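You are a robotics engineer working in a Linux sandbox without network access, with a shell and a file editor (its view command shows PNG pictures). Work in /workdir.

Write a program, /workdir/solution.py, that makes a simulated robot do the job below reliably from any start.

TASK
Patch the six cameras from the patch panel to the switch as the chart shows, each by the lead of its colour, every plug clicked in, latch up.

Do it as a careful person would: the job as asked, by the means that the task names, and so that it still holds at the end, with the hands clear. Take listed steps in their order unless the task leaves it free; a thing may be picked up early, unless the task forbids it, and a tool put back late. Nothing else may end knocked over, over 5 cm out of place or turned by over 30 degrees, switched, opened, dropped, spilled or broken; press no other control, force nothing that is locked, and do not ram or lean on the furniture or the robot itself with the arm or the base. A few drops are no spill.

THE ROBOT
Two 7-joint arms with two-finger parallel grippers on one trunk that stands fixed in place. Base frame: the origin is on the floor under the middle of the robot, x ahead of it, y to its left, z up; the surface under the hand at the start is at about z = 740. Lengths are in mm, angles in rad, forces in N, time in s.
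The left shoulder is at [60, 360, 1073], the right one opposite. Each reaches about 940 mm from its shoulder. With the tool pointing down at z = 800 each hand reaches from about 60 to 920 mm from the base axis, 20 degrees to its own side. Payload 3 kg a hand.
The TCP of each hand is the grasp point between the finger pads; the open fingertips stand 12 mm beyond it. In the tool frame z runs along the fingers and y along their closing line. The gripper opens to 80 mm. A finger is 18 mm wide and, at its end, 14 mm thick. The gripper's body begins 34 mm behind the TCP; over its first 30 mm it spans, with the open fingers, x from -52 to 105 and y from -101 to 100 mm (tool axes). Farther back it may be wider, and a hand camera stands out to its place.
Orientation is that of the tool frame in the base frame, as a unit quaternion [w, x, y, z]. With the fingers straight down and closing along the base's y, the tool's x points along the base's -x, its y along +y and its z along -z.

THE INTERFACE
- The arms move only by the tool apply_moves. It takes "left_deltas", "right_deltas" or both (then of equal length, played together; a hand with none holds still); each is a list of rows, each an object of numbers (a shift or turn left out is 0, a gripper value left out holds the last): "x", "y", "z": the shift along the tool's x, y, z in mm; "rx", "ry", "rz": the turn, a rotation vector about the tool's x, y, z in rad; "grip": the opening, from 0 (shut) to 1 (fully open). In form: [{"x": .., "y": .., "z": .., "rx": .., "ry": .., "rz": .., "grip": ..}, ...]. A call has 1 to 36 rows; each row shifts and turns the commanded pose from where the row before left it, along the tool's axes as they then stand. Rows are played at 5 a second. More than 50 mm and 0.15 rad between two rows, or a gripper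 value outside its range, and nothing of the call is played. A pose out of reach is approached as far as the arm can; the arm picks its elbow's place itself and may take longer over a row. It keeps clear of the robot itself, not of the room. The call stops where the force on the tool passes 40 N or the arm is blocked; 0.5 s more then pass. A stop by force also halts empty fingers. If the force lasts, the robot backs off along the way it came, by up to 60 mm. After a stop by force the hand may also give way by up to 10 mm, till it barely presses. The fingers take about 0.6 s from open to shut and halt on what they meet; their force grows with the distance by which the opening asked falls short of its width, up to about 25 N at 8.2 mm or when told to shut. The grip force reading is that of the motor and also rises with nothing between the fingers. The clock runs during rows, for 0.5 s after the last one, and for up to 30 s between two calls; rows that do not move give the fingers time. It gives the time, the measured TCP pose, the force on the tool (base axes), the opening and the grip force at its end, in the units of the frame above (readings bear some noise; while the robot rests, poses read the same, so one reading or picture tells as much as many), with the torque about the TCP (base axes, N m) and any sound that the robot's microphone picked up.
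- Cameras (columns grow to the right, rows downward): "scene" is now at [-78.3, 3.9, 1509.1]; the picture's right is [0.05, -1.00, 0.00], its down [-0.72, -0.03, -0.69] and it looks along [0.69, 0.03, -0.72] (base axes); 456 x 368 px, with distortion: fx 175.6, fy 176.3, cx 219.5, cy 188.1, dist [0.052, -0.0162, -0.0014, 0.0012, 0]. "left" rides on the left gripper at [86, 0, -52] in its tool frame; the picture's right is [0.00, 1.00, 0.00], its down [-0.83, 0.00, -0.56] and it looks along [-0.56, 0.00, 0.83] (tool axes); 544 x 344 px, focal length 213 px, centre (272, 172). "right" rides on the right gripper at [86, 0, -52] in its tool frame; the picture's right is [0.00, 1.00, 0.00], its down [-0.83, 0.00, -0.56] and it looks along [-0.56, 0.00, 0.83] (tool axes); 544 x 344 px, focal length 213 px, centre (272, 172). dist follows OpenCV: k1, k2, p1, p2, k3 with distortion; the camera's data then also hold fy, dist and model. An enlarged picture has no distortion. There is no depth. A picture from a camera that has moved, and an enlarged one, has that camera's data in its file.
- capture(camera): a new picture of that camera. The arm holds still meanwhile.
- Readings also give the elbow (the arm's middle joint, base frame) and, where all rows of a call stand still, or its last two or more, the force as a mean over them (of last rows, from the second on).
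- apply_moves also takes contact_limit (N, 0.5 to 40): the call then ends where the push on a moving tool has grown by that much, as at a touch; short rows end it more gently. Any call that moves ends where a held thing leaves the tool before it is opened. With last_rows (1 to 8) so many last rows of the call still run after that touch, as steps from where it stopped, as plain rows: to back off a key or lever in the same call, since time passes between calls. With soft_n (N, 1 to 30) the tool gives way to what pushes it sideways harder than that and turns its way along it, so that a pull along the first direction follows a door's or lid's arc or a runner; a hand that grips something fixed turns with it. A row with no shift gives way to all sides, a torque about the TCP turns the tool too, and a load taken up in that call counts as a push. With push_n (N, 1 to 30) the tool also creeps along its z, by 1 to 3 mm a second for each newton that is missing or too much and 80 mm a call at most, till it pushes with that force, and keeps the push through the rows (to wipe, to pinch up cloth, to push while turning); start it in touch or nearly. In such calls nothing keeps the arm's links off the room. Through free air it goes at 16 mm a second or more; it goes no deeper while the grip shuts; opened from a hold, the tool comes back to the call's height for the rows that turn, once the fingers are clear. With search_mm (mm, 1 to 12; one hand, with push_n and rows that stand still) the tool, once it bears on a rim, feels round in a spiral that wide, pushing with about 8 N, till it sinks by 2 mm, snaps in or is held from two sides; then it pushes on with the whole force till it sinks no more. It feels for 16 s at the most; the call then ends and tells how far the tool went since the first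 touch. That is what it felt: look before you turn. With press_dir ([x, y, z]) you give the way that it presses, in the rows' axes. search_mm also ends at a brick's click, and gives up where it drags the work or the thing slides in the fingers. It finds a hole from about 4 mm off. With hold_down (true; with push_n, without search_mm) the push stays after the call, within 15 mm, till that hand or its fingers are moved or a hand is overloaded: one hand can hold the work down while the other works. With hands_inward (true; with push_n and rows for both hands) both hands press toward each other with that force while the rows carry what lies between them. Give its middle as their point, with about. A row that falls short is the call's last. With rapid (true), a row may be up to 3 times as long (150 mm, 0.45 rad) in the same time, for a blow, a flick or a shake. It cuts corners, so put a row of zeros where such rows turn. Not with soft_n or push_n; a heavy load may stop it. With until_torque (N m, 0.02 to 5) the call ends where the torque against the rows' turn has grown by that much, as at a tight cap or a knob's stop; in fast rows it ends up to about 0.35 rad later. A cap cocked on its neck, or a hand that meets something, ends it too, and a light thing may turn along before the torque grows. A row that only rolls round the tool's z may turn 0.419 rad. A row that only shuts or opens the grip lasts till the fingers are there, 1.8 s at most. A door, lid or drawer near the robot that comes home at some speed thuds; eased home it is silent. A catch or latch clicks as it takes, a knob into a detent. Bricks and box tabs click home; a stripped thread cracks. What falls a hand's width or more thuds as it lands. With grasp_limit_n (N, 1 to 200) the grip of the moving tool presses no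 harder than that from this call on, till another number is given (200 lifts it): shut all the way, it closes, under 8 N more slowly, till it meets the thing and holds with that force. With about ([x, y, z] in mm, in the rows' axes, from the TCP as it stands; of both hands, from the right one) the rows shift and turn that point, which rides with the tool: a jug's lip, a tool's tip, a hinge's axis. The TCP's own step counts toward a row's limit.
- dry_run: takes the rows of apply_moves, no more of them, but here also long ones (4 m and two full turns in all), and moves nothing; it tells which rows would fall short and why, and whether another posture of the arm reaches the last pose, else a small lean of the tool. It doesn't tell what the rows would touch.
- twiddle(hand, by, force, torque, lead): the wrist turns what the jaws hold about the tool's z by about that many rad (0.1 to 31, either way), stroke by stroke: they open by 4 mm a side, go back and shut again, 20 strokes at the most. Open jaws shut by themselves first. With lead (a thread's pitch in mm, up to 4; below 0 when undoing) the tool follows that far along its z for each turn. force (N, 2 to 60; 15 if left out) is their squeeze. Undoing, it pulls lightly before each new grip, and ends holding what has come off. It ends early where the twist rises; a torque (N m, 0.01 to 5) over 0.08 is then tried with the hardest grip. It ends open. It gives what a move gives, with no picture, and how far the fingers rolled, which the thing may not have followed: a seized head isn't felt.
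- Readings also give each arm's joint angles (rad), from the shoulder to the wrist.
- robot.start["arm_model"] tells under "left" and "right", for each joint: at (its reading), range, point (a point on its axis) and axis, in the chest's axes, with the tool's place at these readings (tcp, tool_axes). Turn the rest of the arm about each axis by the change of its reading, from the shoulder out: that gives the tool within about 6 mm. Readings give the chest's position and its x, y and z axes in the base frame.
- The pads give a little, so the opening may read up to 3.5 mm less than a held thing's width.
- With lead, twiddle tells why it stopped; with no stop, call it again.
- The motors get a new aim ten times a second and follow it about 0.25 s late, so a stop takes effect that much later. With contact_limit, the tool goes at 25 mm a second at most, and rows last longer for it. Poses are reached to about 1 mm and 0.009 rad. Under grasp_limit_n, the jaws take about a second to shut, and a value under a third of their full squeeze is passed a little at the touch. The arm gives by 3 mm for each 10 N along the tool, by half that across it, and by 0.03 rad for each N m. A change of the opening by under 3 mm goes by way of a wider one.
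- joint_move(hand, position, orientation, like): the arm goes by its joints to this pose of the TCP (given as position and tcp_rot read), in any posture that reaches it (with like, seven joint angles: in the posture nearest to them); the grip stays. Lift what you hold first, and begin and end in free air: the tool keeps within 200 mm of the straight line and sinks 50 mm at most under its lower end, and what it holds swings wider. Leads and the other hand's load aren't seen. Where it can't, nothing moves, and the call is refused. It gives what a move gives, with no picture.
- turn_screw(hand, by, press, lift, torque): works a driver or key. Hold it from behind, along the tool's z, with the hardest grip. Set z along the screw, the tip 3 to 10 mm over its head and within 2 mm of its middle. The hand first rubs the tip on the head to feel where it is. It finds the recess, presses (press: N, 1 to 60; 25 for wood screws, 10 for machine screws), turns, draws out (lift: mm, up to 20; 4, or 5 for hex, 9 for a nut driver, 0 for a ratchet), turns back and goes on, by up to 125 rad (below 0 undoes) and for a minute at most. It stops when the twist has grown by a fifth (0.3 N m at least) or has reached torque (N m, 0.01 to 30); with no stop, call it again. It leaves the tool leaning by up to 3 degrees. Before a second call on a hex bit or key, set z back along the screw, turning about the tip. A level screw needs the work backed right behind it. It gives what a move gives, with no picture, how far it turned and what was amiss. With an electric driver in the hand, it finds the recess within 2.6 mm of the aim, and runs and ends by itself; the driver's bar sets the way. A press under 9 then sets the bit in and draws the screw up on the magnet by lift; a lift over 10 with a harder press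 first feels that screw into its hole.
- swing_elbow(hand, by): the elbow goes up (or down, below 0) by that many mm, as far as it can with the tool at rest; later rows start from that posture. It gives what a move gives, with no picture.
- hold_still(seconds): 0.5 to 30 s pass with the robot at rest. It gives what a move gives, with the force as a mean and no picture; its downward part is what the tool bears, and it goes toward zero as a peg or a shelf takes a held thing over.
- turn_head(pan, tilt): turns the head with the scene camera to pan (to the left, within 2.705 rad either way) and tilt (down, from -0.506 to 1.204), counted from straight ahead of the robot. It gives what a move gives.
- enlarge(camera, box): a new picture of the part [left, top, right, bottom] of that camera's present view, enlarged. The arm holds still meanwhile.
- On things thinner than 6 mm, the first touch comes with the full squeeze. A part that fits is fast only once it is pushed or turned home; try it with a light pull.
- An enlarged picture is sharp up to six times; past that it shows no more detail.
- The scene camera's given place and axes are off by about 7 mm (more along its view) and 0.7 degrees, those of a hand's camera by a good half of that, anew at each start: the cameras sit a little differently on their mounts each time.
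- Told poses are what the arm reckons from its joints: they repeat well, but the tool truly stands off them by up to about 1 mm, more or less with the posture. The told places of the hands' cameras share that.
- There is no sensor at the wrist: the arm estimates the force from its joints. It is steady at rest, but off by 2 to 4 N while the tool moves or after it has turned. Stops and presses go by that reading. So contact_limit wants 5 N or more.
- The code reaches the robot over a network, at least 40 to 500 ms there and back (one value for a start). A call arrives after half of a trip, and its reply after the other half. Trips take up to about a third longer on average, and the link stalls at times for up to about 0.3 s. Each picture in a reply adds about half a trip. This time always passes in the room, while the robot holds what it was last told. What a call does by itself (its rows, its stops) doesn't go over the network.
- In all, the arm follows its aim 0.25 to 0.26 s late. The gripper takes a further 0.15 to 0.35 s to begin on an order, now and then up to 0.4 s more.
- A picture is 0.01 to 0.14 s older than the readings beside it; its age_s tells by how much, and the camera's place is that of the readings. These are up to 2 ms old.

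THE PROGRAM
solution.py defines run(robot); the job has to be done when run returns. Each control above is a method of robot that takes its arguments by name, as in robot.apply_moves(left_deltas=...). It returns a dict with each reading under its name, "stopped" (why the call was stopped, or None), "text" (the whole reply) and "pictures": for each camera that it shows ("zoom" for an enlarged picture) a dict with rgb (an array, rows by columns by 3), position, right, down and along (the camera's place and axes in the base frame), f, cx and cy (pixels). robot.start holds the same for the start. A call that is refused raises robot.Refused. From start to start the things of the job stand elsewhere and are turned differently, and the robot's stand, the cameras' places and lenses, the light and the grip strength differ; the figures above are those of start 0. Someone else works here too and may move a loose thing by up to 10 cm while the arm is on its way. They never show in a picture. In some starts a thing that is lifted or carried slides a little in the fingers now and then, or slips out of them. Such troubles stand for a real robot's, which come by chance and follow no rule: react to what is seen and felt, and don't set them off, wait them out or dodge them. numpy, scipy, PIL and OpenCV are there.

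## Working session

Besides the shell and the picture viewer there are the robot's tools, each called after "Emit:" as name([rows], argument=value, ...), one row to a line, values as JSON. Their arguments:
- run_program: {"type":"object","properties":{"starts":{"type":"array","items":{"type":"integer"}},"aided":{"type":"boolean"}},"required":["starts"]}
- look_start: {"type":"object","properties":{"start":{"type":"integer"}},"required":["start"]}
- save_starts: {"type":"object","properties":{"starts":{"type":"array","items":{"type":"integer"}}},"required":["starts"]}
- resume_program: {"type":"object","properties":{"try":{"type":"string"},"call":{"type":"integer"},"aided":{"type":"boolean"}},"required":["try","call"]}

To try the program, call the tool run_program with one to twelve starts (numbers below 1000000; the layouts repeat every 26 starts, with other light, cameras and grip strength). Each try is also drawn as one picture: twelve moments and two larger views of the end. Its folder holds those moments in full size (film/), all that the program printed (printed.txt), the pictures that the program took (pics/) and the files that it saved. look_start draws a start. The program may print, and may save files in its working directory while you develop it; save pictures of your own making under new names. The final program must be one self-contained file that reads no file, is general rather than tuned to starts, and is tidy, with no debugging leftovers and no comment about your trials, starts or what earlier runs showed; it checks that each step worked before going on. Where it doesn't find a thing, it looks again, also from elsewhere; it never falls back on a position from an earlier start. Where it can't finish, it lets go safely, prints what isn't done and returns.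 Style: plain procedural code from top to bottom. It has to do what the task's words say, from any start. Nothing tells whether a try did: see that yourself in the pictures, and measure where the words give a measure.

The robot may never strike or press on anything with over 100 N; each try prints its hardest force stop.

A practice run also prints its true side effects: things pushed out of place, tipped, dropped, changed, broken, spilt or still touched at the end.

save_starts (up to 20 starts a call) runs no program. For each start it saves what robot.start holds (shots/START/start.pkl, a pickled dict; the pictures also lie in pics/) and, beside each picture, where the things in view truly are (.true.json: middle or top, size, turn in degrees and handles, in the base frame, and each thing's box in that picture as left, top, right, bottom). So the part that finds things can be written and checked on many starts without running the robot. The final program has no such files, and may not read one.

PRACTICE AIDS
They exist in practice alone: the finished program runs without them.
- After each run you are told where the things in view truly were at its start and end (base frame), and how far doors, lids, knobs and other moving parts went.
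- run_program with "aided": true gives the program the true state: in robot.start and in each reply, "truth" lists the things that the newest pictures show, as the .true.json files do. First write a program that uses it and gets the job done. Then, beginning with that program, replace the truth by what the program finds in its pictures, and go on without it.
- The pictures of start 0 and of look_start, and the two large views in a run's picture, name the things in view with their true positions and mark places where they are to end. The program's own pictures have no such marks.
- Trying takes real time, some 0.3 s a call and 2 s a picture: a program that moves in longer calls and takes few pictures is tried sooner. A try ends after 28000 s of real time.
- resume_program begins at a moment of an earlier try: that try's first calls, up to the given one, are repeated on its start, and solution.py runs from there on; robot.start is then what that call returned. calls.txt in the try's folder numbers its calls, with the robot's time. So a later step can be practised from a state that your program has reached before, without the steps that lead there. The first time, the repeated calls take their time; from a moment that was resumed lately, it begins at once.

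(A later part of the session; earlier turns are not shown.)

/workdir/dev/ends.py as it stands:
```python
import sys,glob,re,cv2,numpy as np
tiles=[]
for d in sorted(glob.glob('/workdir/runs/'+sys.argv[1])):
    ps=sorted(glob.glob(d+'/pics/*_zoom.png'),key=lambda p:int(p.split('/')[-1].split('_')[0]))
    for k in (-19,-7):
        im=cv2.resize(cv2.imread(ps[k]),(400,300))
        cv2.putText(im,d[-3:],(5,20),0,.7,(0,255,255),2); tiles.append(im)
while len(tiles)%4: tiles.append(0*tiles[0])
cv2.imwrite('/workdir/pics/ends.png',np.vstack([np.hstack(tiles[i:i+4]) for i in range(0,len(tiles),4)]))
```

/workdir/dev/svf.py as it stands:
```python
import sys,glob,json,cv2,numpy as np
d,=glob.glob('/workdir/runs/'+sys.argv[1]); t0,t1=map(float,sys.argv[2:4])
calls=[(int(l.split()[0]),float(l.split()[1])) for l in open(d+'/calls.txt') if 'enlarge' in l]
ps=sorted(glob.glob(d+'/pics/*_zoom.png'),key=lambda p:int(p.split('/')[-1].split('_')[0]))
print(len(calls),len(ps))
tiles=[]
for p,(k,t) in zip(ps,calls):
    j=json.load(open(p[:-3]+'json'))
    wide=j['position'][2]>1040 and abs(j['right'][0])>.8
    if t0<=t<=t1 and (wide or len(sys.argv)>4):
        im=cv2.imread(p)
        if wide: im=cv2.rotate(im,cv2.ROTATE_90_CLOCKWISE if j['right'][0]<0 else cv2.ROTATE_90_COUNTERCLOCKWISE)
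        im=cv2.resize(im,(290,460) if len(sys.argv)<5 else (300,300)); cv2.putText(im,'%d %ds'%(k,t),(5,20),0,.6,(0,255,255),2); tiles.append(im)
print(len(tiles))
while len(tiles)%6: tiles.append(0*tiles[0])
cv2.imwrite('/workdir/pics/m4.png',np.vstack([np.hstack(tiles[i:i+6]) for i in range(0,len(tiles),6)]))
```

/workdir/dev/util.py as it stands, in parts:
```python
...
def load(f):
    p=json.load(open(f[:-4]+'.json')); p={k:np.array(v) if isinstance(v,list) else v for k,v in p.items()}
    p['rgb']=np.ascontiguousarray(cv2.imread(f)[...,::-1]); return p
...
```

Emit:
run_program(starts=[482,483,484,485,486,487,488,489,490,491,492,493])

```text
start 482: the program ran to its end; ended at 1111 s after 692 calls; force stops 0; side effects: none; picture: runs/048_start482/film.png
truly, at the start (base frame, mm): orange patch lead middle [601.0, -264.0, 751.0]; first orange patch plug middle [584.0, -121.0, 753.0], turned -2.0 degrees; second orange patch plug middle [626.0, -123.0, 753.0], turned -2.0 degrees; purple patch lead middle [543.0, 125.0, 751.0]; first purple patch plug middle [518.0, -16.0, 753.0], turned 178.0 degrees; second purple patch plug middle [560.0, -17.0, 753.0], turned 178.0 degrees; red patch lead middle [671.0, -266.0, 751.0]; first red patch plug middle [654.0, -124.0, 753.0], turned -2.0 degrees; second red patch plug middle [696.0, -125.0, 753.0], turned -2.0 degrees; white patch lead middle [613.0, 123.0, 751.0]; first white patch plug middle [588.0, -18.0, 753.0], turned 178.0 degrees; second white patch plug middle [630.0, -20.0, 753.0], turned 178.0 degrees; pink patch lead middle [684.0, 120.0, 751.0]; first pink patch plug middle [658.0, -20.0, 753.0], turned 178.0 degrees; second pink patch plug middle [700.0, -22.0, 753.0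], turned 178.0 degrees; teal patch lead middle [531.0, -261.0, 751.0]
truly, at the end (base frame, mm): orange patch lead middle [615.0, 9.0, 770.0]; first orange patch plug middle [751.0, 117.0, 786.0], turned -92.0 degrees; second orange patch plug middle [743.0, -99.0, 786.0], turned -92.0 degrees; purple patch lead middle [617.0, -23.0, 773.0]; first purple patch plug middle [742.0, -155.0, 786.0], turned -92.0 degrees; second purple patch plug middle [750.0, 89.0, 786.0], turned -92.0 degrees; red patch lead middle [609.0, -4.0, 766.0]; first red patch plug middle [749.0, 61.0, 786.0], turned -92.0 degrees; second red patch plug middle [744.0, -71.0, 786.0], turned -92.0 degrees; white patch lead middle [616.0, -84.0, 769.0]; first white patch plug middle [740.0, -211.0, 786.0], turned -92.0 degrees; second white patch plug middle [748.0, 33.0, 786.0], turned -92.0 degrees; pink patch lead middle [608.0, -49.0, 766.0]; first pink patch plug middle [743.0, -127.0, 786.0], turned -92.0 degrees; second pink patch plug middle [747.0, 5.0, 786.0], turned -92.0 degrees; teal patch lead middle [612.0, -135.0, 770.0]
All six leads are patched; every plug is fast and shows in its jack.

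start 483: the program ran to its end; ended at 1206 s after 723 calls; force stops 0; side effects: none; picture: runs/048_start483/film.png
truly, at the start (base frame, mm): orange patch lead middle [601.0, -322.0, 751.0]; first orange patch plug middle [577.0, -181.0, 753.0], turned 1.0 degrees; second orange patch plug middle [619.0, -180.0, 753.0], turned 1.0 degrees; purple patch lead middle [523.0, 63.0, 751.0]; first purple patch plug middle [505.0, -79.0, 753.0], turned -179.0 degrees; second purple patch plug middle [547.0, -78.0, 753.0], turned -179.0 degrees; red patch lead middle [671.0, -321.0, 751.0]; first red patch plug middle [647.0, -180.0, 753.0], turned 1.0 degrees; second red patch plug middle [689.0, -179.0, 753.0], turned 1.0 degrees; white patch lead middle [593.0, 64.0, 751.0]; first white patch plug middle [575.0, -78.0, 753.0], turned -179.0 degrees; second white patch plug middle [617.0, -77.0, 753.0], turned -179.0 degrees; pink patch lead middle [663.0, 66.0, 751.0]; first pink patch plug middle [645.0, -76.0, 753.0], turned -179.0 degrees; second pink patch plug middle [687.0, -75.0, 753.0], turned -179.0 degrees; teal patch lead middle [531.0, -324.0, 751.0]
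truly, at the end (base frame, mm): orange patch lead middle [602.0, -51.0, 770.0]; first orange patch plug middle [730.0, 66.0, 786.0], turned -89.0 degrees; second orange patch plug middle [734.0, -150.0, 786.0], turned -89.0 degrees; purple patch lead middle [605.0, -78.0, 774.0]; first purple patch plug middle [736.0, -206.0, 786.0], turned -89.0 degrees; second purple patch plug middle [730.0, 38.0, 786.0], turned -89.0 degrees; red patch lead middle [595.0, -62.0, 767.0]; first red patch plug middle [731.0, 10.0, 786.0], turned -89.0 degrees; second red patch plug middle [734.0, -122.0, 786.0], turned -89.0 degrees; white patch lead middle [606.0, -142.0, 770.0]; first white patch plug middle [737.0, -262.0, 786.0], turned -89.0 degrees; second white patch plug middle [732.0, -18.0, 786.0], turned -89.0 degrees; pink patch lead middle [596.0, -108.0, 766.0]; first pink patch plug middle [735.0, -178.0, 786.0], turned -89.0 degrees; second pink patch plug middle [732.0, -46.0, 786.0], turned -89.0 degrees; teal patch lead middle [604.0, -190.0, 769.0]
All six leads are patched; every plug is fast and shows in its jack.

start 484: the program ran to its end; ended at 1395 s after 693 calls; force stops 0; side effects: none; picture: runs/048_start484/film.png
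truly, at the start (base frame, mm): orange patch lead middle [638.0, -170.0, 751.0]; first orange patch plug middle [620.0, -28.0, 753.0], turned -1.0 degrees; second orange patch plug middle [662.0, -29.0, 753.0], turned -1.0 degrees; purple patch lead middle [576.0, 218.0, 751.0]; first purple patch plug middle [552.0, 77.0, 753.0], turned 179.0 degrees; second purple patch plug middle [594.0, 76.0, 753.0], turned 179.0 degrees; red patch lead middle [708.0, -171.0, 751.0]; first red patch plug middle [690.0, -29.0, 753.0], turned -1.0 degrees; second red patch plug middle [732.0, -30.0, 753.0], turned -1.0 degrees; white patch lead middle [646.0, 217.0, 751.0]; first white patch plug middle [622.0, 76.0, 753.0], turned 179.0 degrees; second white patch plug middle [664.0, 75.0, 753.0], turned 179.0 degrees; pink patch lead middle [716.0, 215.0, 751.0]; first pink patch plug middle [692.0, 74.0, 753.0], turned 179.0 degrees; second pink patch plug middle [734.0, 73.0, 753.0], turned 179.0 degrees; teal patch lead middle [568.0, -168.0, 751.0]
truly, at the end (base frame, mm): orange patch lead middle [650.0, 102.0, 770.0]; first orange patch plug middle [783.0, 213.0, 786.0], turned -91.0 degrees; second orange patch plug middle [779.0, -3.0, 786.0], turned -91.0 degrees; purple patch lead middle [652.0, 75.0, 774.0]; first purple patch plug middle [778.0, -59.0, 786.0], turned -91.0 degrees; second purple patch plug middle [782.0, 185.0, 786.0], turned -91.0 degrees; red patch lead middle [643.0, 91.0, 767.0]; first red patch plug middle [782.0, 157.0, 786.0], turned -91.0 degrees; second red patch plug middle [779.0, 25.0, 786.0], turned -91.0 degrees; white patch lead middle [651.0, 10.0, 770.0]; first white patch plug middle [777.0, -115.0, 786.0], turned -91.0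 degrees; second white patch plug middle [781.0, 129.0, 786.0], turned -91.0 degrees; pink patch lead middle [642.0, 44.0, 766.0]; first pink patch plug middle [778.0, -31.0, 786.0], turned -91.0 degrees; second pink patch plug middle [781.0, 101.0, 786.0], turned -91.0 degrees; teal patch lead middle [647.0, -38.0, 769.0]
All six leads are patched; every plug is fast and shows in its jack.

start 485: the program ran to its end; ended at 1198 s after 696 calls; force stops 0; side effects: none; picture: runs/048_start485/film.png
truly, at the start (base frame, mm): orange patch lead middle [616.0, -226.0, 751.0]; first orange patch plug middle [593.0, -85.0, 753.0], turned 1.0 degrees; second orange patch plug middle [635.0, -85.0, 753.0], turned 1.0 degrees; purple patch lead middle [540.0, 159.0, 751.0]; first purple patch plug middle [521.0, 17.0, 753.0], turned -179.0 degrees; second purple patch plug middle [563.0, 18.0, 753.0], turned -179.0 degrees; red patch lead middle [686.0, -225.0, 751.0]; first red patch plug middle [663.0, -84.0, 753.0], turned 1.0 degrees; second red patch plug middle [705.0, -84.0, 753.0], turned 1.0 degrees; white patch lead middle [610.0, 160.0, 751.0]; first white patch plug middle [591.0, 18.0, 753.0], turned -179.0 degrees; second white patch plug middle [633.0, 19.0, 753.0], turned -179.0 degrees; pink patch lead middle [680.0, 161.0, 751.0]; first pink patch plug middle [661.0, 19.0, 753.0], turned -179.0 degrees; second pink patch plug middle [703.0, 20.0, 753.0], turned -179.0 degrees; teal patch lead middle [546.0, -228.0, 751.0]
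truly, at the end (base frame, mm): orange patch lead middle [617.0, 49.0, 771.0]; first orange patch plug middle [748.0, 161.0, 786.0], turned -89.0 degrees; second orange patch plug middle [751.0, -55.0, 786.0], turned -89.0 degrees; purple patch lead middle [621.0, 10.0, 774.0]; first purple patch plug middle [751.0, -111.0, 786.0], turned -89.0 degrees; second purple patch plug middle [748.0, 133.0, 786.0], turned -89.0 degrees; red patch lead middle [612.0, 34.0, 767.0]; first red patch plug middle [748.0, 105.0, 786.0], turned -89.0 degrees; second red patch plug middle [750.0, -27.0, 786.0], turned -89.0 degrees; white patch lead middle [622.0, -46.0, 769.0]; first white patch plug middle [752.0, -167.0, 786.0], turned -89.0 degrees; second white patch plug middle [749.0, 77.0, 786.0], turned -89.0 degrees; pink patch lead middle [613.0, -12.0, 766.0]; first pink patch plug middle [751.0, -83.0, 786.0], turned -89.0 degrees; second pink patch plug middle [749.0, 49.0, 786.0], turned -89.0 degrees; teal patch lead middle [620.0, -95.0, 769.0]
All six leads are patched; every plug is fast and shows in its jack.

start 486: the program ran to its end; ended at 1238 s after 696 calls; force stops 0; side effects: none; picture: runs/048_start486/film.png
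truly, at the start (base frame, mm): orange patch lead middle [594.0, -215.0, 751.0]; first orange patch plug middle [577.0, -73.0, 753.0], turned -2.0 degrees; second orange patch plug middle [619.0, -74.0, 753.0], turned -2.0 degrees; purple patch lead middle [536.0, 174.0, 751.0]; first purple patch plug middle [511.0, 33.0, 753.0], turned 178.0 degrees; second purple patch plug middle [553.0, 32.0, 753.0], turned 178.0 degrees; red patch lead middle [663.0, -217.0, 751.0]; first red patch plug middle [647.0, -75.0, 753.0], turned -2.0 degrees; second red patch plug middle [689.0, -76.0, 753.0], turned -2.0 degrees; white patch lead middle [606.0, 171.0, 751.0]; first white patch plug middle [581.0, 31.0, 753.0], turned 178.0 degrees; second white patch plug middle [623.0, 29.0, 753.0], turned 178.0 degrees; pink patch lead middle [676.0, 169.0, 751.0]; first pink patch plug middle [650.0, 28.0, 753.0], turned 178.0 degrees; second pink patch plug middle [692.0, 27.0, 753.0], turned 178.0 degrees; teal patch lead middle [523.0, -213.0, 751.0]
truly, at the end (base frame, mm): orange patch lead middle [609.0, 56.0, 769.0]; first orange patch plug middle [743.0, 166.0, 786.0], turned -92.0 degrees; second orange patch plug middle [736.0, -50.0, 786.0], turned -92.0 degrees; purple patch lead middle [610.0, 28.0, 774.0]; first purple patch plug middle [734.0, -106.0, 786.0], turned -92.0 degrees; second purple patch plug middle [742.0, 138.0, 786.0], turned -92.0 degrees; red patch lead middle [602.0, 45.0, 767.0]; first red patch plug middle [741.0, 110.0, 786.0], turned -92.0 degrees; second red patch plug middle [737.0, -22.0, 786.0], turned -92.0 degrees; white patch lead middle [608.0, -35.0, 770.0]; first white patch plug middle [732.0, -162.0, 786.0], turned -92.0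 degrees; second white patch plug middle [740.0, 82.0, 786.0], turned -92.0 degrees; pink patch lead middle [600.0, -1.0, 767.0]; first pink patch plug middle [735.0, -78.0, 786.0], turned -92.0 degrees; second pink patch plug middle [740.0, 54.0, 786.0], turned -92.0 degrees; teal patch lead middle [605.0, -89.0, 770.0]
All six leads are patched; every plug is fast and shows in its jack.

start 487: the program ran to its end; ended at 1119 s after 712 calls; force stops 0; side effects: none; picture: runs/048_start487/film.png
truly, at the start (base frame, mm): orange patch lead middle [639.0, -177.0, 751.0]; first orange patch plug middle [620.0, -35.0, 753.0], turned -1.0 degrees; second orange patch plug middle [662.0, -36.0, 753.0], turned -1.0 degrees; purple patch lead middle [575.0, 211.0, 751.0]; first purple patch plug middle [552.0, 70.0, 753.0], turned 179.0 degrees; second purple patch plug middle [594.0, 69.0, 753.0], turned 179.0 degrees; red patch lead middle [709.0, -178.0, 751.0]; first red patch plug middle [690.0, -36.0, 753.0], turned -1.0 degrees; second red patch plug middle [732.0, -37.0, 753.0], turned -1.0 degrees; white patch lead middle [645.0, 210.0, 751.0]; first white patch plug middle [622.0, 69.0, 753.0], turned 179.0 degrees; second white patch plug middle [664.0, 68.0, 753.0], turned 179.0 degrees; pink patch lead middle [715.0, 209.0, 751.0]; first pink patch plug middle [692.0, 67.0, 753.0], turned 179.0 degrees; second pink patch plug middle [734.0, 67.0, 753.0], turned 179.0 degrees; teal patch lead middle [569.0, -176.0, 751.0]
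truly, at the end (base frame, mm): orange patch lead middle [649.0, 95.0, 769.0]; first orange patch plug middle [782.0, 206.0, 786.0], turned -91.0 degrees; second orange patch plug middle [779.0, -10.0, 786.0], turned -91.0 degrees; purple patch lead middle [651.0, 67.0, 775.0]; first purple patch plug middle [778.0, -66.0, 786.0], turned -91.0 degrees; second purple patch plug middle [781.0, 178.0, 786.0], turned -91.0 degrees; red patch lead middle [642.0, 84.0, 767.0]; first red patch plug middle [781.0, 150.0, 786.0], turned -91.0 degrees; second red patch plug middle [779.0, 18.0, 786.0], turned -91.0 degrees; white patch lead middle [651.0, 3.0, 770.0]; first white patch plug middle [777.0, -122.0, 786.0], turned -91.0 degrees; second white patch plug middle [781.0, 122.0, 786.0], turned -91.0 degrees; pink patch lead middle [642.0, 38.0, 766.0]; first pink patch plug middle [778.0, -38.0, 786.0], turned -91.0 degrees; second pink patch plug middle [780.0, 94.0, 786.0], turned -91.0 degrees; teal patch lead middle [647.0, -46.0, 769.0]
All six leads are patched; every plug is fast and shows in its jack.

start 488: the program ran to its end; ended at 1133 s after 721 calls; force stops 0; side effects: none; picture: runs/048_start488/film.png
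truly, at the start (base frame, mm): orange patch lead middle [584.0, -223.0, 751.0]; first orange patch plug middle [569.0, -81.0, 753.0], turned -2.0 degrees; second orange patch plug middle [611.0, -83.0, 753.0], turned -2.0 degrees; purple patch lead middle [530.0, 165.0, 751.0]; first purple patch plug middle [503.0, 25.0, 753.0], turned 178.0 degrees; second purple patch plug middle [545.0, 23.0, 753.0], turned 178.0 degrees; red patch lead middle [654.0, -226.0, 751.0]; first red patch plug middle [639.0, -84.0, 753.0], turned -2.0 degrees; second red patch plug middle [681.0, -86.0, 753.0], turned -2.0 degrees; white patch lead middle [600.0, 162.0, 751.0]; first white patch plug middle [573.0, 22.0, 753.0], turned 178.0 degrees; second white patch plug middle [615.0, 20.0, 753.0], turned 178.0 degrees; pink patch lead middle [670.0, 160.0, 751.0]; first pink patch plug middle [643.0, 19.0, 753.0], turned 178.0 degrees; second pink patch plug middle [685.0, 17.0, 753.0], turned 178.0 degrees; teal patch lead middle [514.0, -221.0, 751.0]
truly, at the end (base frame, mm): orange patch lead middle [601.0, 50.0, 770.0]; first orange patch plug middle [737.0, 156.0, 786.0], turned -92.0 degrees; second orange patch plug middle [728.0, -60.0, 786.0], turned -92.0 degrees; purple patch lead middle [602.0, 15.0, 773.0]; first purple patch plug middle [726.0, -116.0, 786.0], turned -92.0 degrees; second purple patch plug middle [736.0, 128.0, 786.0], turned -92.0 degrees; red patch lead middle [595.0, 36.0, 766.0]; first red patch plug middle [735.0, 100.0, 786.0], turned -92.0 degrees; second red patch plug middle [729.0, -32.0, 786.0], turned -92.0 degrees; white patch lead middle [600.0, -44.0, 769.0]; first white patch plug middle [723.0, -172.0, 786.0], turned -92.0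 degrees; second white patch plug middle [733.0, 72.0, 786.0], turned -92.0 degrees; pink patch lead middle [593.0, -9.0, 766.0]; first pink patch plug middle [727.0, -88.0, 786.0], turned -92.0 degrees; second pink patch plug middle [732.0, 44.0, 786.0], turned -92.0 degrees; teal patch lead middle [596.0, -92.0, 769.0]
All six leads are patched; every plug is fast and shows in its jack.

start 489: the program ran to its end; ended at 1247 s after 716 calls; force stops 0; side effects: none; picture: runs/048_start489/film.png
truly, at the start (base frame, mm): orange patch lead middle [595.0, -326.0, 751.0]; first orange patch plug middle [572.0, -185.0, 753.0], turned 1.0 degrees; second orange patch plug middle [614.0, -184.0, 753.0], turned 1.0 degrees; purple patch lead middle [519.0, 59.0, 751.0]; first purple patch plug middle [500.0, -83.0, 753.0], turned -179.0 degrees; second purple patch plug middle [542.0, -82.0, 753.0], turned -179.0 degrees; red patch lead middle [665.0, -325.0, 751.0]; first red patch plug middle [642.0, -184.0, 753.0], turned 1.0 degrees; second red patch plug middle [684.0, -183.0, 753.0], turned 1.0 degrees; white patch lead middle [589.0, 60.0, 751.0]; first white patch plug middle [570.0, -82.0, 753.0], turned -179.0 degrees; second white patch plug middle [612.0, -81.0, 753.0], turned -179.0 degrees; pink patch lead middle [659.0, 61.0, 751.0]; first pink patch plug middle [640.0, -80.0, 753.0], turned -179.0 degrees; second pink patch plug middle [682.0, -80.0, 753.0], turned -179.0 degrees; teal patch lead middle [525.0, -327.0, 751.0]
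truly, at the end (base frame, mm): orange patch lead middle [597.0, -54.0, 770.0]; first orange patch plug middle [726.0, 61.0, 786.0], turned -89.0 degrees; second orange patch plug middle [729.0, -155.0, 786.0], turned -89.0 degrees; purple patch lead middle [600.0, -82.0, 775.0]; first purple patch plug middle [730.0, -211.0, 786.0], turned -89.0 degrees; second purple patch plug middle [726.0, 33.0, 786.0], turned -89.0 degrees; red patch lead middle [590.0, -65.0, 767.0]; first red patch plug middle [727.0, 5.0, 786.0], turned -89.0 degrees; second red patch plug middle [729.0, -127.0, 786.0], turned -89.0 degrees; white patch lead middle [601.0, -146.0, 770.0]; first white patch plug middle [731.0, -267.0, 786.0], turned -89.0 degrees; second white patch plug middle [727.0, -23.0, 786.0], turned -89.0 degrees; pink patch lead middle [591.0, -113.0, 767.0]; first pink patch plug middle [730.0, -183.0, 786.0], turned -89.0 degrees; second pink patch plug middle [728.0, -51.0, 786.0], turned -89.0 degrees; teal patch lead middle [599.0, -193.0, 769.0]
All six leads are patched; every plug is fast and shows in its jack.

start 490: the program ran to its end; ended at 1211 s after 718 calls; force stops 0; side effects: none; picture: runs/048_start490/film.png
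truly, at the start (base frame, mm): orange patch lead middle [587.0, -219.0, 751.0]; first orange patch plug middle [569.0, -77.0, 753.0], turned -1.0 degrees; second orange patch plug middle [611.0, -78.0, 753.0], turned -1.0 degrees; purple patch lead middle [526.0, 169.0, 751.0]; first purple patch plug middle [501.0, 28.0, 753.0], turned 179.0 degrees; second purple patch plug middle [543.0, 27.0, 753.0], turned 179.0 degrees; red patch lead middle [657.0, -220.0, 751.0]; first red patch plug middle [639.0, -78.0, 753.0], turned -1.0 degrees; second red patch plug middle [681.0, -79.0, 753.0], turned -1.0 degrees; white patch lead middle [596.0, 167.0, 751.0]; first white patch plug middle [571.0, 26.0, 753.0], turned 179.0 degrees; second white patch plug middle [613.0, 26.0, 753.0], turned 179.0 degrees; pink patch lead middle [666.0, 166.0, 751.0]; first pink patch plug middle [641.0, 25.0, 753.0], turned 179.0 degrees; second pink patch plug middle [683.0, 24.0, 753.0], turned 179.0 degrees; teal patch lead middle [517.0, -217.0, 751.0]
truly, at the end (base frame, mm): orange patch lead middle [600.0, 53.0, 769.0]; first orange patch plug middle [733.0, 163.0, 786.0], turned -91.0 degrees; second orange patch plug middle [728.0, -53.0, 786.0], turned -91.0 degrees; purple patch lead middle [602.0, 27.0, 774.0]; first purple patch plug middle [727.0, -109.0, 786.0], turned -91.0 degrees; second purple patch plug middle [732.0, 135.0, 786.0], turned -91.0 degrees; red patch lead middle [592.0, 41.0, 767.0]; first red patch plug middle [731.0, 107.0, 786.0], turned -91.0 degrees; second red patch plug middle [728.0, -25.0, 786.0], turned -91.0 degrees; white patch lead middle [600.0, -39.0, 770.0]; first white patch plug middle [725.0, -165.0, 786.0], turned -91.0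 degrees; second white patch plug middle [731.0, 79.0, 786.0], turned -91.0 degrees; pink patch lead middle [591.0, -5.0, 766.0]; first pink patch plug middle [727.0, -81.0, 786.0], turned -91.0 degrees; second pink patch plug middle [730.0, 51.0, 786.0], turned -91.0 degrees; teal patch lead middle [596.0, -90.0, 770.0]
All six leads are patched; every plug is fast and shows in its jack.

start 491: the program ran to its end; ended at 1401 s after 728 calls; force stops 0; side effects: none; picture: runs/048_start491/film.png
truly, at the start (base frame, mm): orange patch lead middle [605.0, -174.0, 751.0]; first orange patch plug middle [581.0, -33.0, 753.0], turned 1.0 degrees; second orange patch plug middle [623.0, -32.0, 753.0], turned 1.0 degrees; purple patch lead middle [528.0, 211.0, 751.0]; first purple patch plug middle [509.0, 69.0, 753.0], turned -179.0 degrees; second purple patch plug middle [551.0, 70.0, 753.0], turned -179.0 degrees; red patch lead middle [675.0, -173.0, 751.0]; first red patch plug middle [651.0, -31.0, 753.0], turned 1.0 degrees; second red patch plug middle [693.0, -31.0, 753.0], turned 1.0 degrees; white patch lead middle [598.0, 212.0, 751.0]; first white patch plug middle [579.0, 71.0, 753.0], turned -179.0 degrees; second white patch plug middle [621.0, 71.0, 753.0], turned -179.0 degrees; pink patch lead middle [668.0, 214.0, 751.0]; first pink patch plug middle [649.0, 72.0, 753.0], turned -179.0 degrees; second pink patch plug middle [691.0, 73.0, 753.0], turned -179.0 degrees; teal patch lead middle [535.0, -175.0, 751.0]
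truly, at the end (base frame, mm): orange patch lead middle [606.0, 98.0, 770.0]; first orange patch plug middle [735.0, 214.0, 786.0], turned -89.0 degrees; second orange patch plug middle [739.0, -2.0, 786.0], turned -89.0 degrees; purple patch lead middle [609.0, 70.0, 775.0]; first purple patch plug middle [740.0, -58.0, 786.0], turned -89.0 degrees; second purple patch plug middle [735.0, 186.0, 786.0], turned -89.0 degrees; red patch lead middle [600.0, 87.0, 767.0]; first red patch plug middle [736.0, 158.0, 786.0], turned -89.0 degrees; second red patch plug middle [738.0, 26.0, 786.0], turned -89.0 degrees; white patch lead middle [611.0, 6.0, 770.0]; first white patch plug middle [741.0, -114.0, 786.0], turned -89.0 degrees; second white patch plug middle [736.0, 130.0, 786.0], turned -89.0 degrees; pink patch lead middle [601.0, 40.0, 766.0]; first pink patch plug middle [739.0, -30.0, 786.0], turned -89.0 degrees; second pink patch plug middle [737.0, 102.0, 786.0], turned -89.0 degrees; teal patch lead middle [608.0, -37.0, 770.0]
All six leads are patched; every plug is fast and shows in its jack.

start 492: the program ran to its end; ended at 1488 s after 722 calls; force stops 0; side effects: none; picture: runs/048_start492/film.png
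truly, at the start (base frame, mm): orange patch lead middle [591.0, -268.0, 751.0]; first orange patch plug middle [575.0, -126.0, 753.0], turned -2.0 degrees; second orange patch plug middle [617.0, -127.0, 753.0], turned -2.0 degrees; purple patch lead middle [535.0, 121.0, 751.0]; first purple patch plug middle [509.0, -20.0, 753.0], turned 178.0 degrees; second purple patch plug middle [551.0, -21.0, 753.0], turned 178.0 degrees; red patch lead middle [661.0, -270.0, 751.0]; first red patch plug middle [645.0, -128.0, 753.0], turned -2.0 degrees; second red patch plug middle [687.0, -130.0, 753.0], turned -2.0 degrees; white patch lead middle [605.0, 118.0, 751.0]; first white patch plug middle [579.0, -22.0, 753.0], turned 178.0 degrees; second white patch plug middle [621.0, -24.0, 753.0], turned 178.0 degrees; pink patch lead middle [675.0, 116.0, 751.0]; first pink patch plug middle [648.0, -25.0, 753.0], turned 178.0 degrees; second pink patch plug middle [690.0, -26.0, 753.0], turned 178.0 degrees; teal patch lead middle [521.0, -265.0, 751.0]
truly, at the end (base frame, mm): orange patch lead middle [606.0, 6.0, 770.0]; first orange patch plug middle [742.0, 112.0, 786.0], turned -92.0 degrees; second orange patch plug middle [734.0, -104.0, 786.0], turned -92.0 degrees; purple patch lead middle [608.0, -27.0, 773.0]; first purple patch plug middle [732.0, -159.0, 786.0], turned -92.0 degrees; second purple patch plug middle [741.0, 84.0, 786.0], turned -92.0 degrees; red patch lead middle [600.0, -8.0, 766.0]; first red patch plug middle [739.0, 56.0, 786.0], turned -92.0 degrees; second red patch plug middle [735.0, -76.0, 786.0], turned -92.0 degrees; white patch lead middle [606.0, -88.0, 770.0]; first white patch plug middle [730.0, -215.0, 786.0],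 turned -92.0 degrees; second white patch plug middle [738.0, 28.0, 786.0], turned -92.0 degrees; pink patch lead middle [598.0, -54.0, 766.0]; first pink patch plug middle [733.0, -131.0, 786.0], turned -92.0 degrees; second pink patch plug middle [737.0, 0.0, 786.0], turned -92.0 degrees; teal patch lead middle [601.0, -133.0, 769.0]
All six leads are patched; every plug is fast and shows in its jack.

start 493: the program ran to its end; ended at 1140 s after 714 calls; force stops 0; side effects: none; picture: runs/048_start493/film.png
truly, at the start (base frame, mm): orange patch lead middle [587.0, -212.0, 751.0]; first orange patch plug middle [570.0, -70.0, 753.0], turned -1.0 degrees; second orange patch plug middle [612.0, -71.0, 753.0], turned -1.0 degrees; purple patch lead middle [526.0, 176.0, 751.0]; first purple patch plug middle [502.0, 35.0, 753.0], turned 179.0 degrees; second purple patch plug middle [544.0, 34.0, 753.0], turned 179.0 degrees; red patch lead middle [657.0, -213.0, 751.0]; first red patch plug middle [640.0, -71.0, 753.0], turned -1.0 degrees; second red patch plug middle [682.0, -72.0, 753.0], turned -1.0 degrees; white patch lead middle [596.0, 175.0, 751.0]; first white patch plug middle [572.0, 34.0, 753.0], turned 179.0 degrees; second white patch plug middle [614.0, 33.0, 753.0], turned 179.0 degrees; pink patch lead middle [666.0, 173.0, 751.0]; first pink patch plug middle [642.0, 32.0, 753.0], turned 179.0 degrees; second pink patch plug middle [684.0, 31.0, 753.0], turned 179.0 degrees; teal patch lead middle [517.0, -210.0, 751.0]
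truly, at the end (base frame, mm): orange patch lead middle [599.0, 62.0, 771.0]; first orange patch plug middle [734.0, 170.0, 786.0], turned -91.0 degrees; second orange patch plug middle [729.0, -46.0, 786.0], turned -91.0 degrees; purple patch lead middle [601.0, 27.0, 773.0]; first purple patch plug middle [727.0, -102.0, 786.0], turned -91.0 degrees; second purple patch plug middle [733.0, 142.0, 786.0], turned -91.0 degrees; red patch lead middle [593.0, 48.0, 766.0]; first red patch plug middle [732.0, 114.0, 786.0], turned -91.0 degrees; second red patch plug middle [729.0, -18.0, 786.0], turned -91.0 degrees; white patch lead middle [601.0, -32.0, 769.0]; first white patch plug middle [726.0, -158.0, 786.0], turned -91.0 degrees; second white patch plug middle [732.0, 86.0, 786.0], turned -91.0 degrees; pink patch lead middle [592.0, 2.0, 766.0]; first pink patch plug middle [728.0, -74.0, 786.0], turned -91.0 degrees; second pink patch plug middle [731.0, 58.0, 786.0], turned -91.0 degrees; teal patch lead middle [597.0, -83.0, 770.0]
All six leads are patched; every plug is fast and shows in its jack.
```

```bash
cd /workdir; python3 dev/ends.py '048*'; cmp solution.py runs/048_start482/solution.py && echo same; python3 - <<'E'
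import glob,json
for d in sorted(glob.glob('/workdir/runs/048*')):
    calls=[float(l.split()[1]) for l in open(d+'/calls.txt') if 'enlarge' in l]
    first=min(float(l.split()[1]) for l in open(d+'/calls.txt') if 'dry_run' in l)
    ps=sorted(glob.glob(d+'/pics/*_zoom.json'),key=lambda p:int(p.split('/')[-1].split('_')[0]))
    js=[json.load(open(p)) for p in ps]
    wide=[t for j,t in zip(js,calls) if j['position'][2]>1040 and abs(j['right'][0])>.8]
    front=[int(t) for j,t in zip(js,calls) if t>first and 930<j['position'][2]<970 and abs(j['right'][1])>.95 and abs(j['along'][2])>.97]
    print(d[-3:], 'spread views',sum(t<first for t in wide),'plug views',[int(t) for t in wide if t>first],sum(t>first for t in wide),'front',front)
E
```

```text
same
482 spread views 21 plug views [492, 538, 577, 625, 667, 704, 747, 786, 833, 884, 922, 972, 1010] 13 front []
483 spread views 22 plug views [543, 591, 633, 681, 725, 778, 824, 865, 913, 967, 1007, 1056, 1098] 13 front []
484 spread views 21 plug views [615, 678, 724, 781, 844, 893, 947, 995, 1050, 1109, 1158, 1210, 1260] 13 front []
485 spread views 22 plug views [535, 580, 620, 672, 717, 758, 804, 849, 898, 954, 995, 1043, 1085] 13 front []
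486 spread views 21 plug views [556, 604, 648, 699, 747, 789, 838, 881, 932, 985, 1027, 1078, 1121] 13 front []
487 spread views 21 plug views [482, 526, 565, 610, 653, 674, 712, 756, 796, 842, 892, 932, 974, 1016] 14 front []
488 spread views 22 plug views [520, 561, 599, 645, 690, 728, 773, 813, 859, 907, 948, 990, 1028] 13 front []
489 spread views 22 plug views [569, 618, 669, 720, 765, 806, 850, 893, 942, 1007, 1048, 1095, 1136] 13 front []
490 spread views 22 plug views [561, 605, 646, 694, 741, 782, 828, 869, 919, 973, 1013, 1058, 1102] 13 front []
491 spread views 21 plug views [598, 647, 701, 754, 805, 851, 903, 949, 983, 1019, 1073, 1131, 1176, 1228, 1273] 15 front []
492 spread views 23 plug views [702, 754, 814, 873, 928, 978, 1033, 1081, 1138, 1199, 1248, 1301, 1350] 13 front []
493 spread views 22 plug views [527, 567, 613, 658, 700, 740, 782, 820, 866, 916, 955, 999, 1039] 13 front []
```

View /workdir/pics/ends.png

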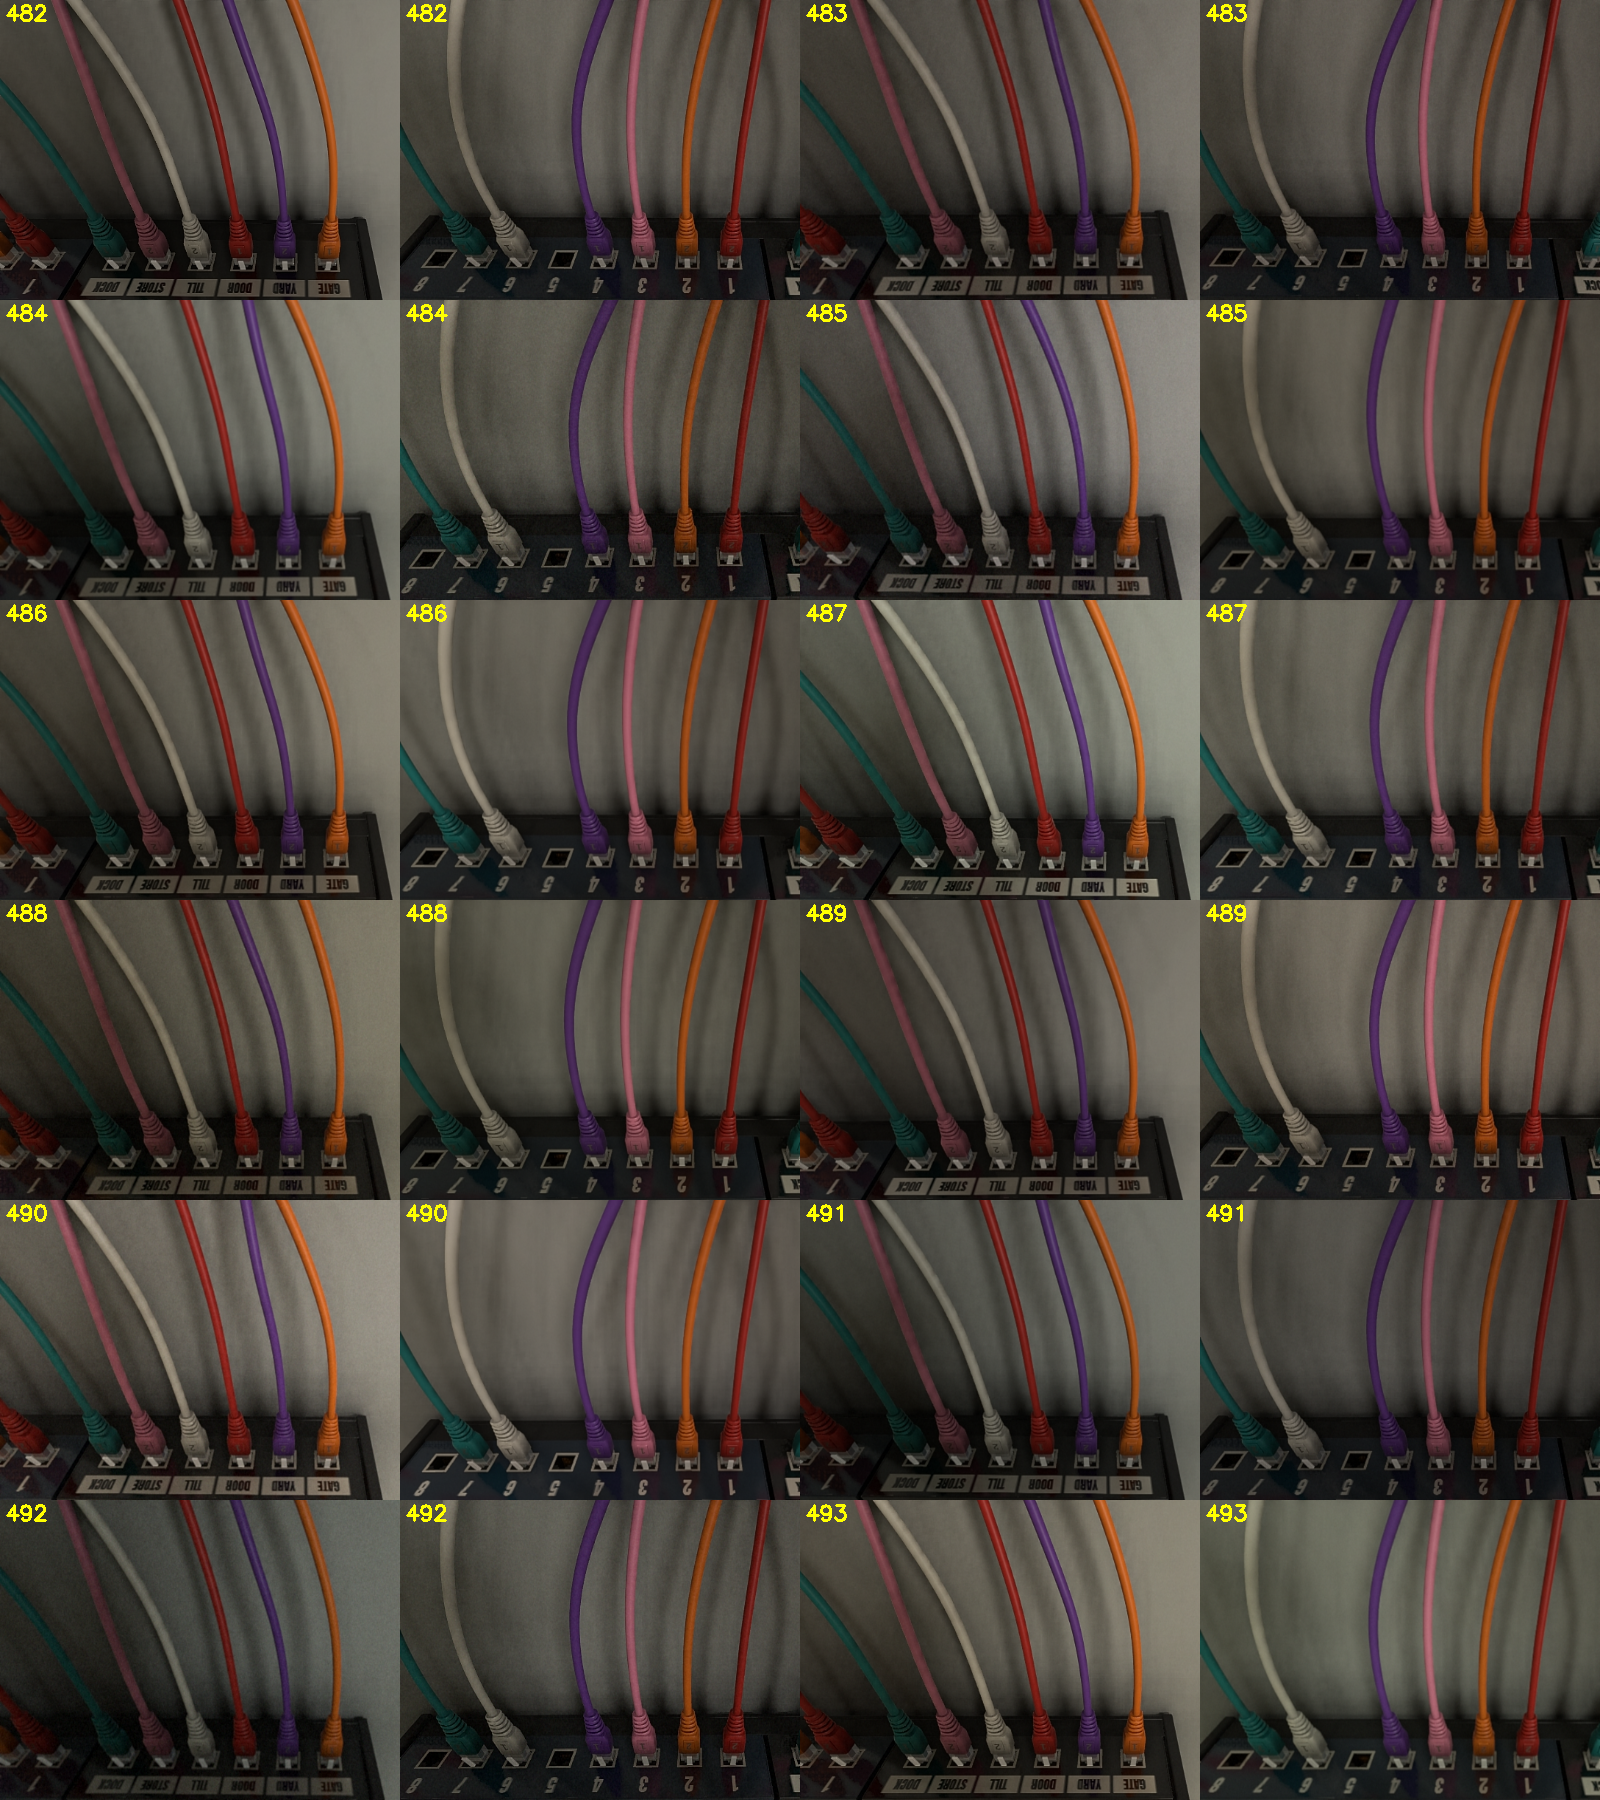

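```bash
cd /workdir; python3 dev/svf.py 048_start487 650 715 all; cp pics/m4.png pics/m5.png; python3 dev/svf.py 048_start491 945 1075 all; python3 -c "
import cv2,numpy as np
cv2.imwrite('pics/m4.png',cv2.resize(np.vstack([cv2.imread('pics/m5.png'),cv2.imread('pics/m4.png')]),None,fx=.85,fy=.85))"; awk '$2>652&&$2<676' runs/048_start487/calls.txt | paste -s; awk '$2>948&&$2<1021' runs/048_start491/calls.txt | paste -s
```

```text
208 208
13
213 213
17
415 653.5 s apply_moves	416 653.5 s enlarge	417 653.6 s enlarge	418 654.5 s dry_run	419 657.1 s apply_moves	420 657.2 s enlarge	421 658.6 s apply_moves	422 658.7 s enlarge	423 661.7 s apply_moves	424 661.8 s enlarge	425 663.2 s apply_moves	426 665.2 s apply_moves	427 667.0 s apply_moves	428 668.5 s apply_moves	429 670.2 s apply_moves	430 671.6 s apply_moves	431 674.2 s apply_moves	432 674.2 s enlarge	433 674.4 s enlarge	434 675.3 s dry_run
489 948.9 s apply_moves	490 949.3 s enlarge	491 949.8 s enlarge	492 954.1 s apply_moves	493 954.4 s dry_run	494 958.5 s apply_moves	495 958.8 s enlarge	496 960.7 s apply_moves	497 961.0 s enlarge	498 964.3 s apply_moves	499 964.7 s enlarge	500 966.5 s apply_moves	501 968.8 s apply_moves	502 970.4 s apply_moves	503 972.3 s apply_moves	504 973.7 s apply_moves	505 975.4 s apply_moves	506 979.2 s apply_moves	507 983.0 s apply_moves	508 983.4 s enlarge	509 983.9 s enlarge	510 988.3 s apply_moves	511 988.6 s dry_run	512 992.7 s apply_moves	513 993.1 s enlarge	514 995.0 s apply_moves	515 995.3 s enlarge	516 998.6 s apply_moves	517 998.9 s enlarge	518 1000.7 s apply_moves	519 1003.0 s apply_moves	520 1004.9 s apply_moves	521 1006.8 s apply_moves	522 1008.9 s apply_moves	523 1010.6 s apply_moves	524 1015.0 s apply_moves	525 1018.8 s apply_moves	526 1019.2 s enlarge	527 1019.7 s enlarge
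```

View /workdir/pics/m4.png

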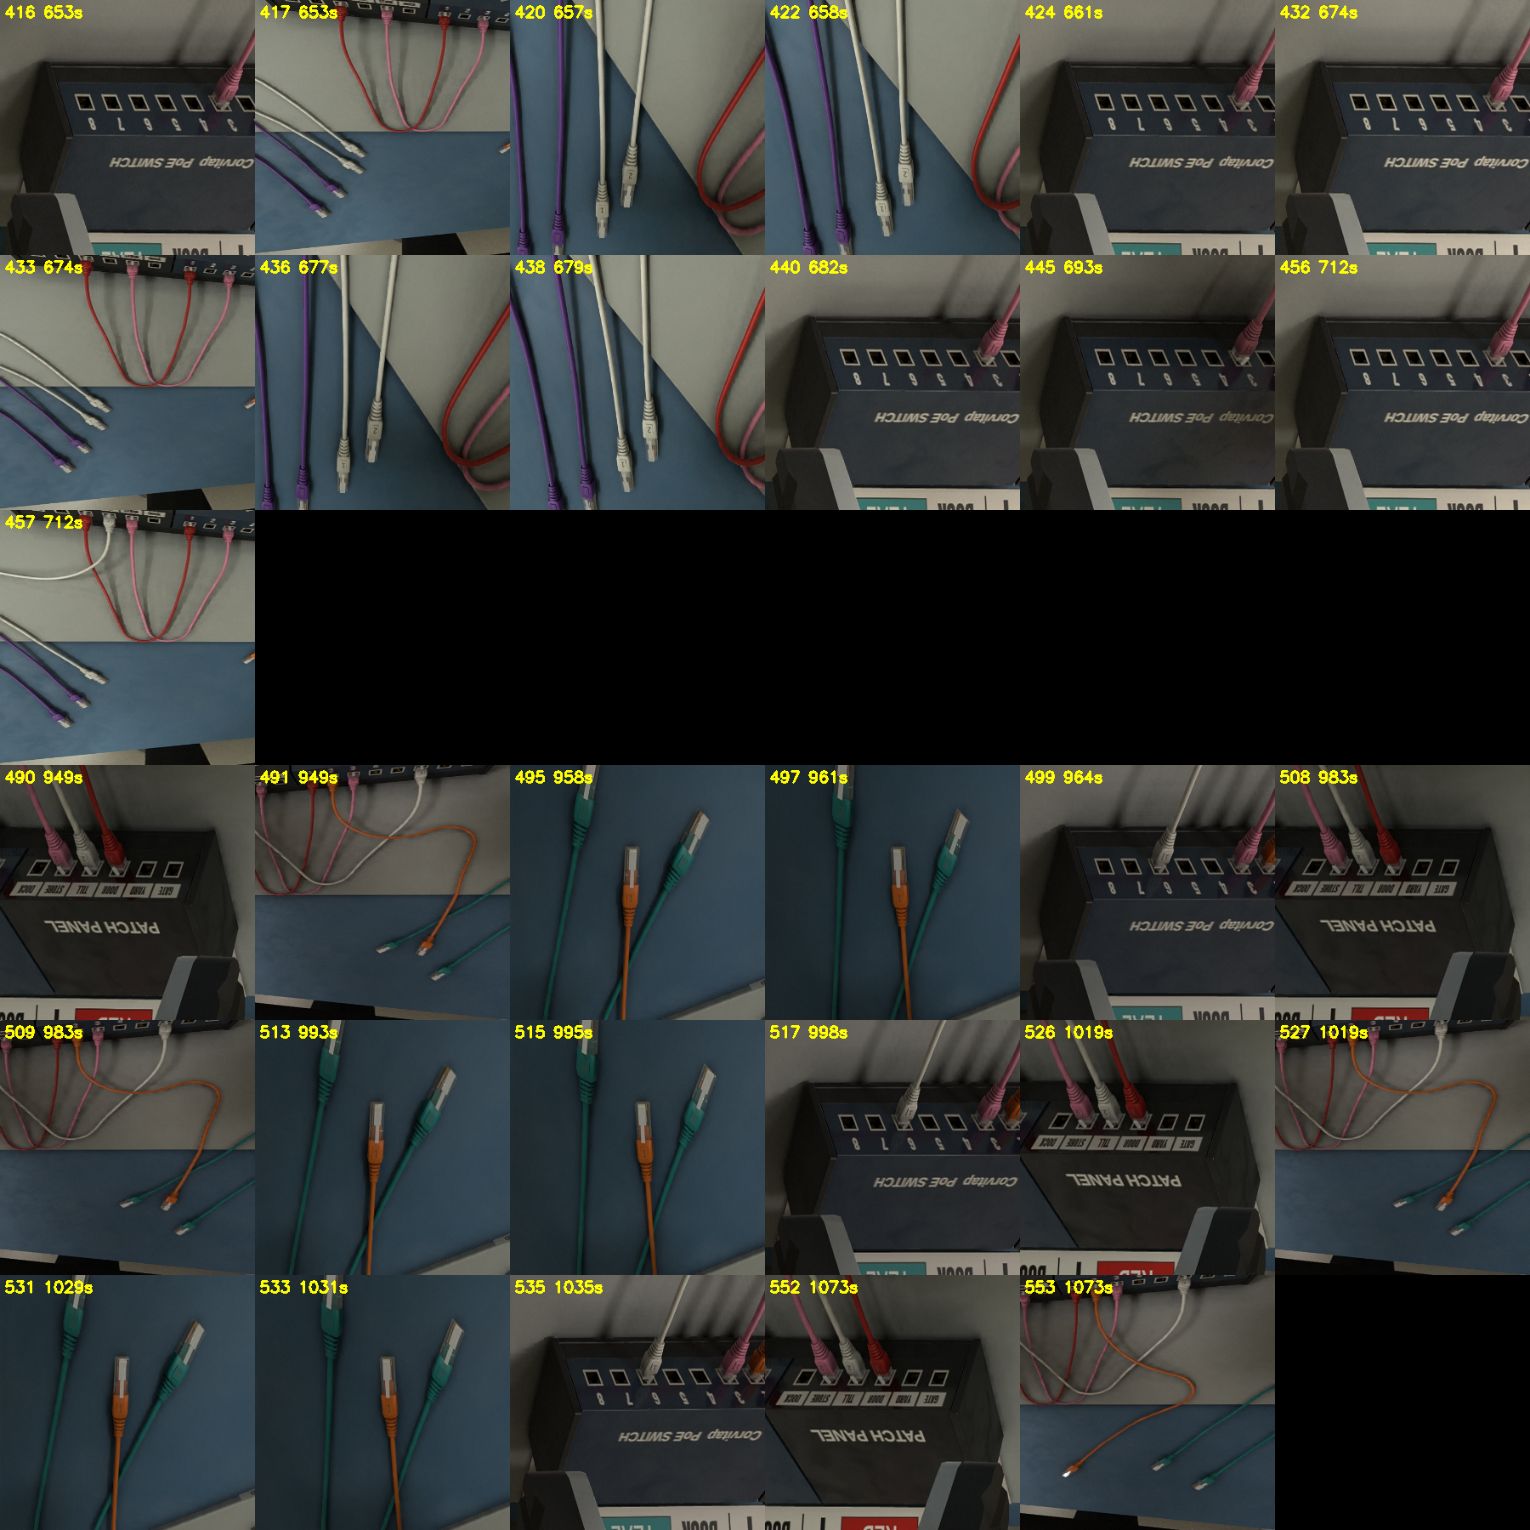

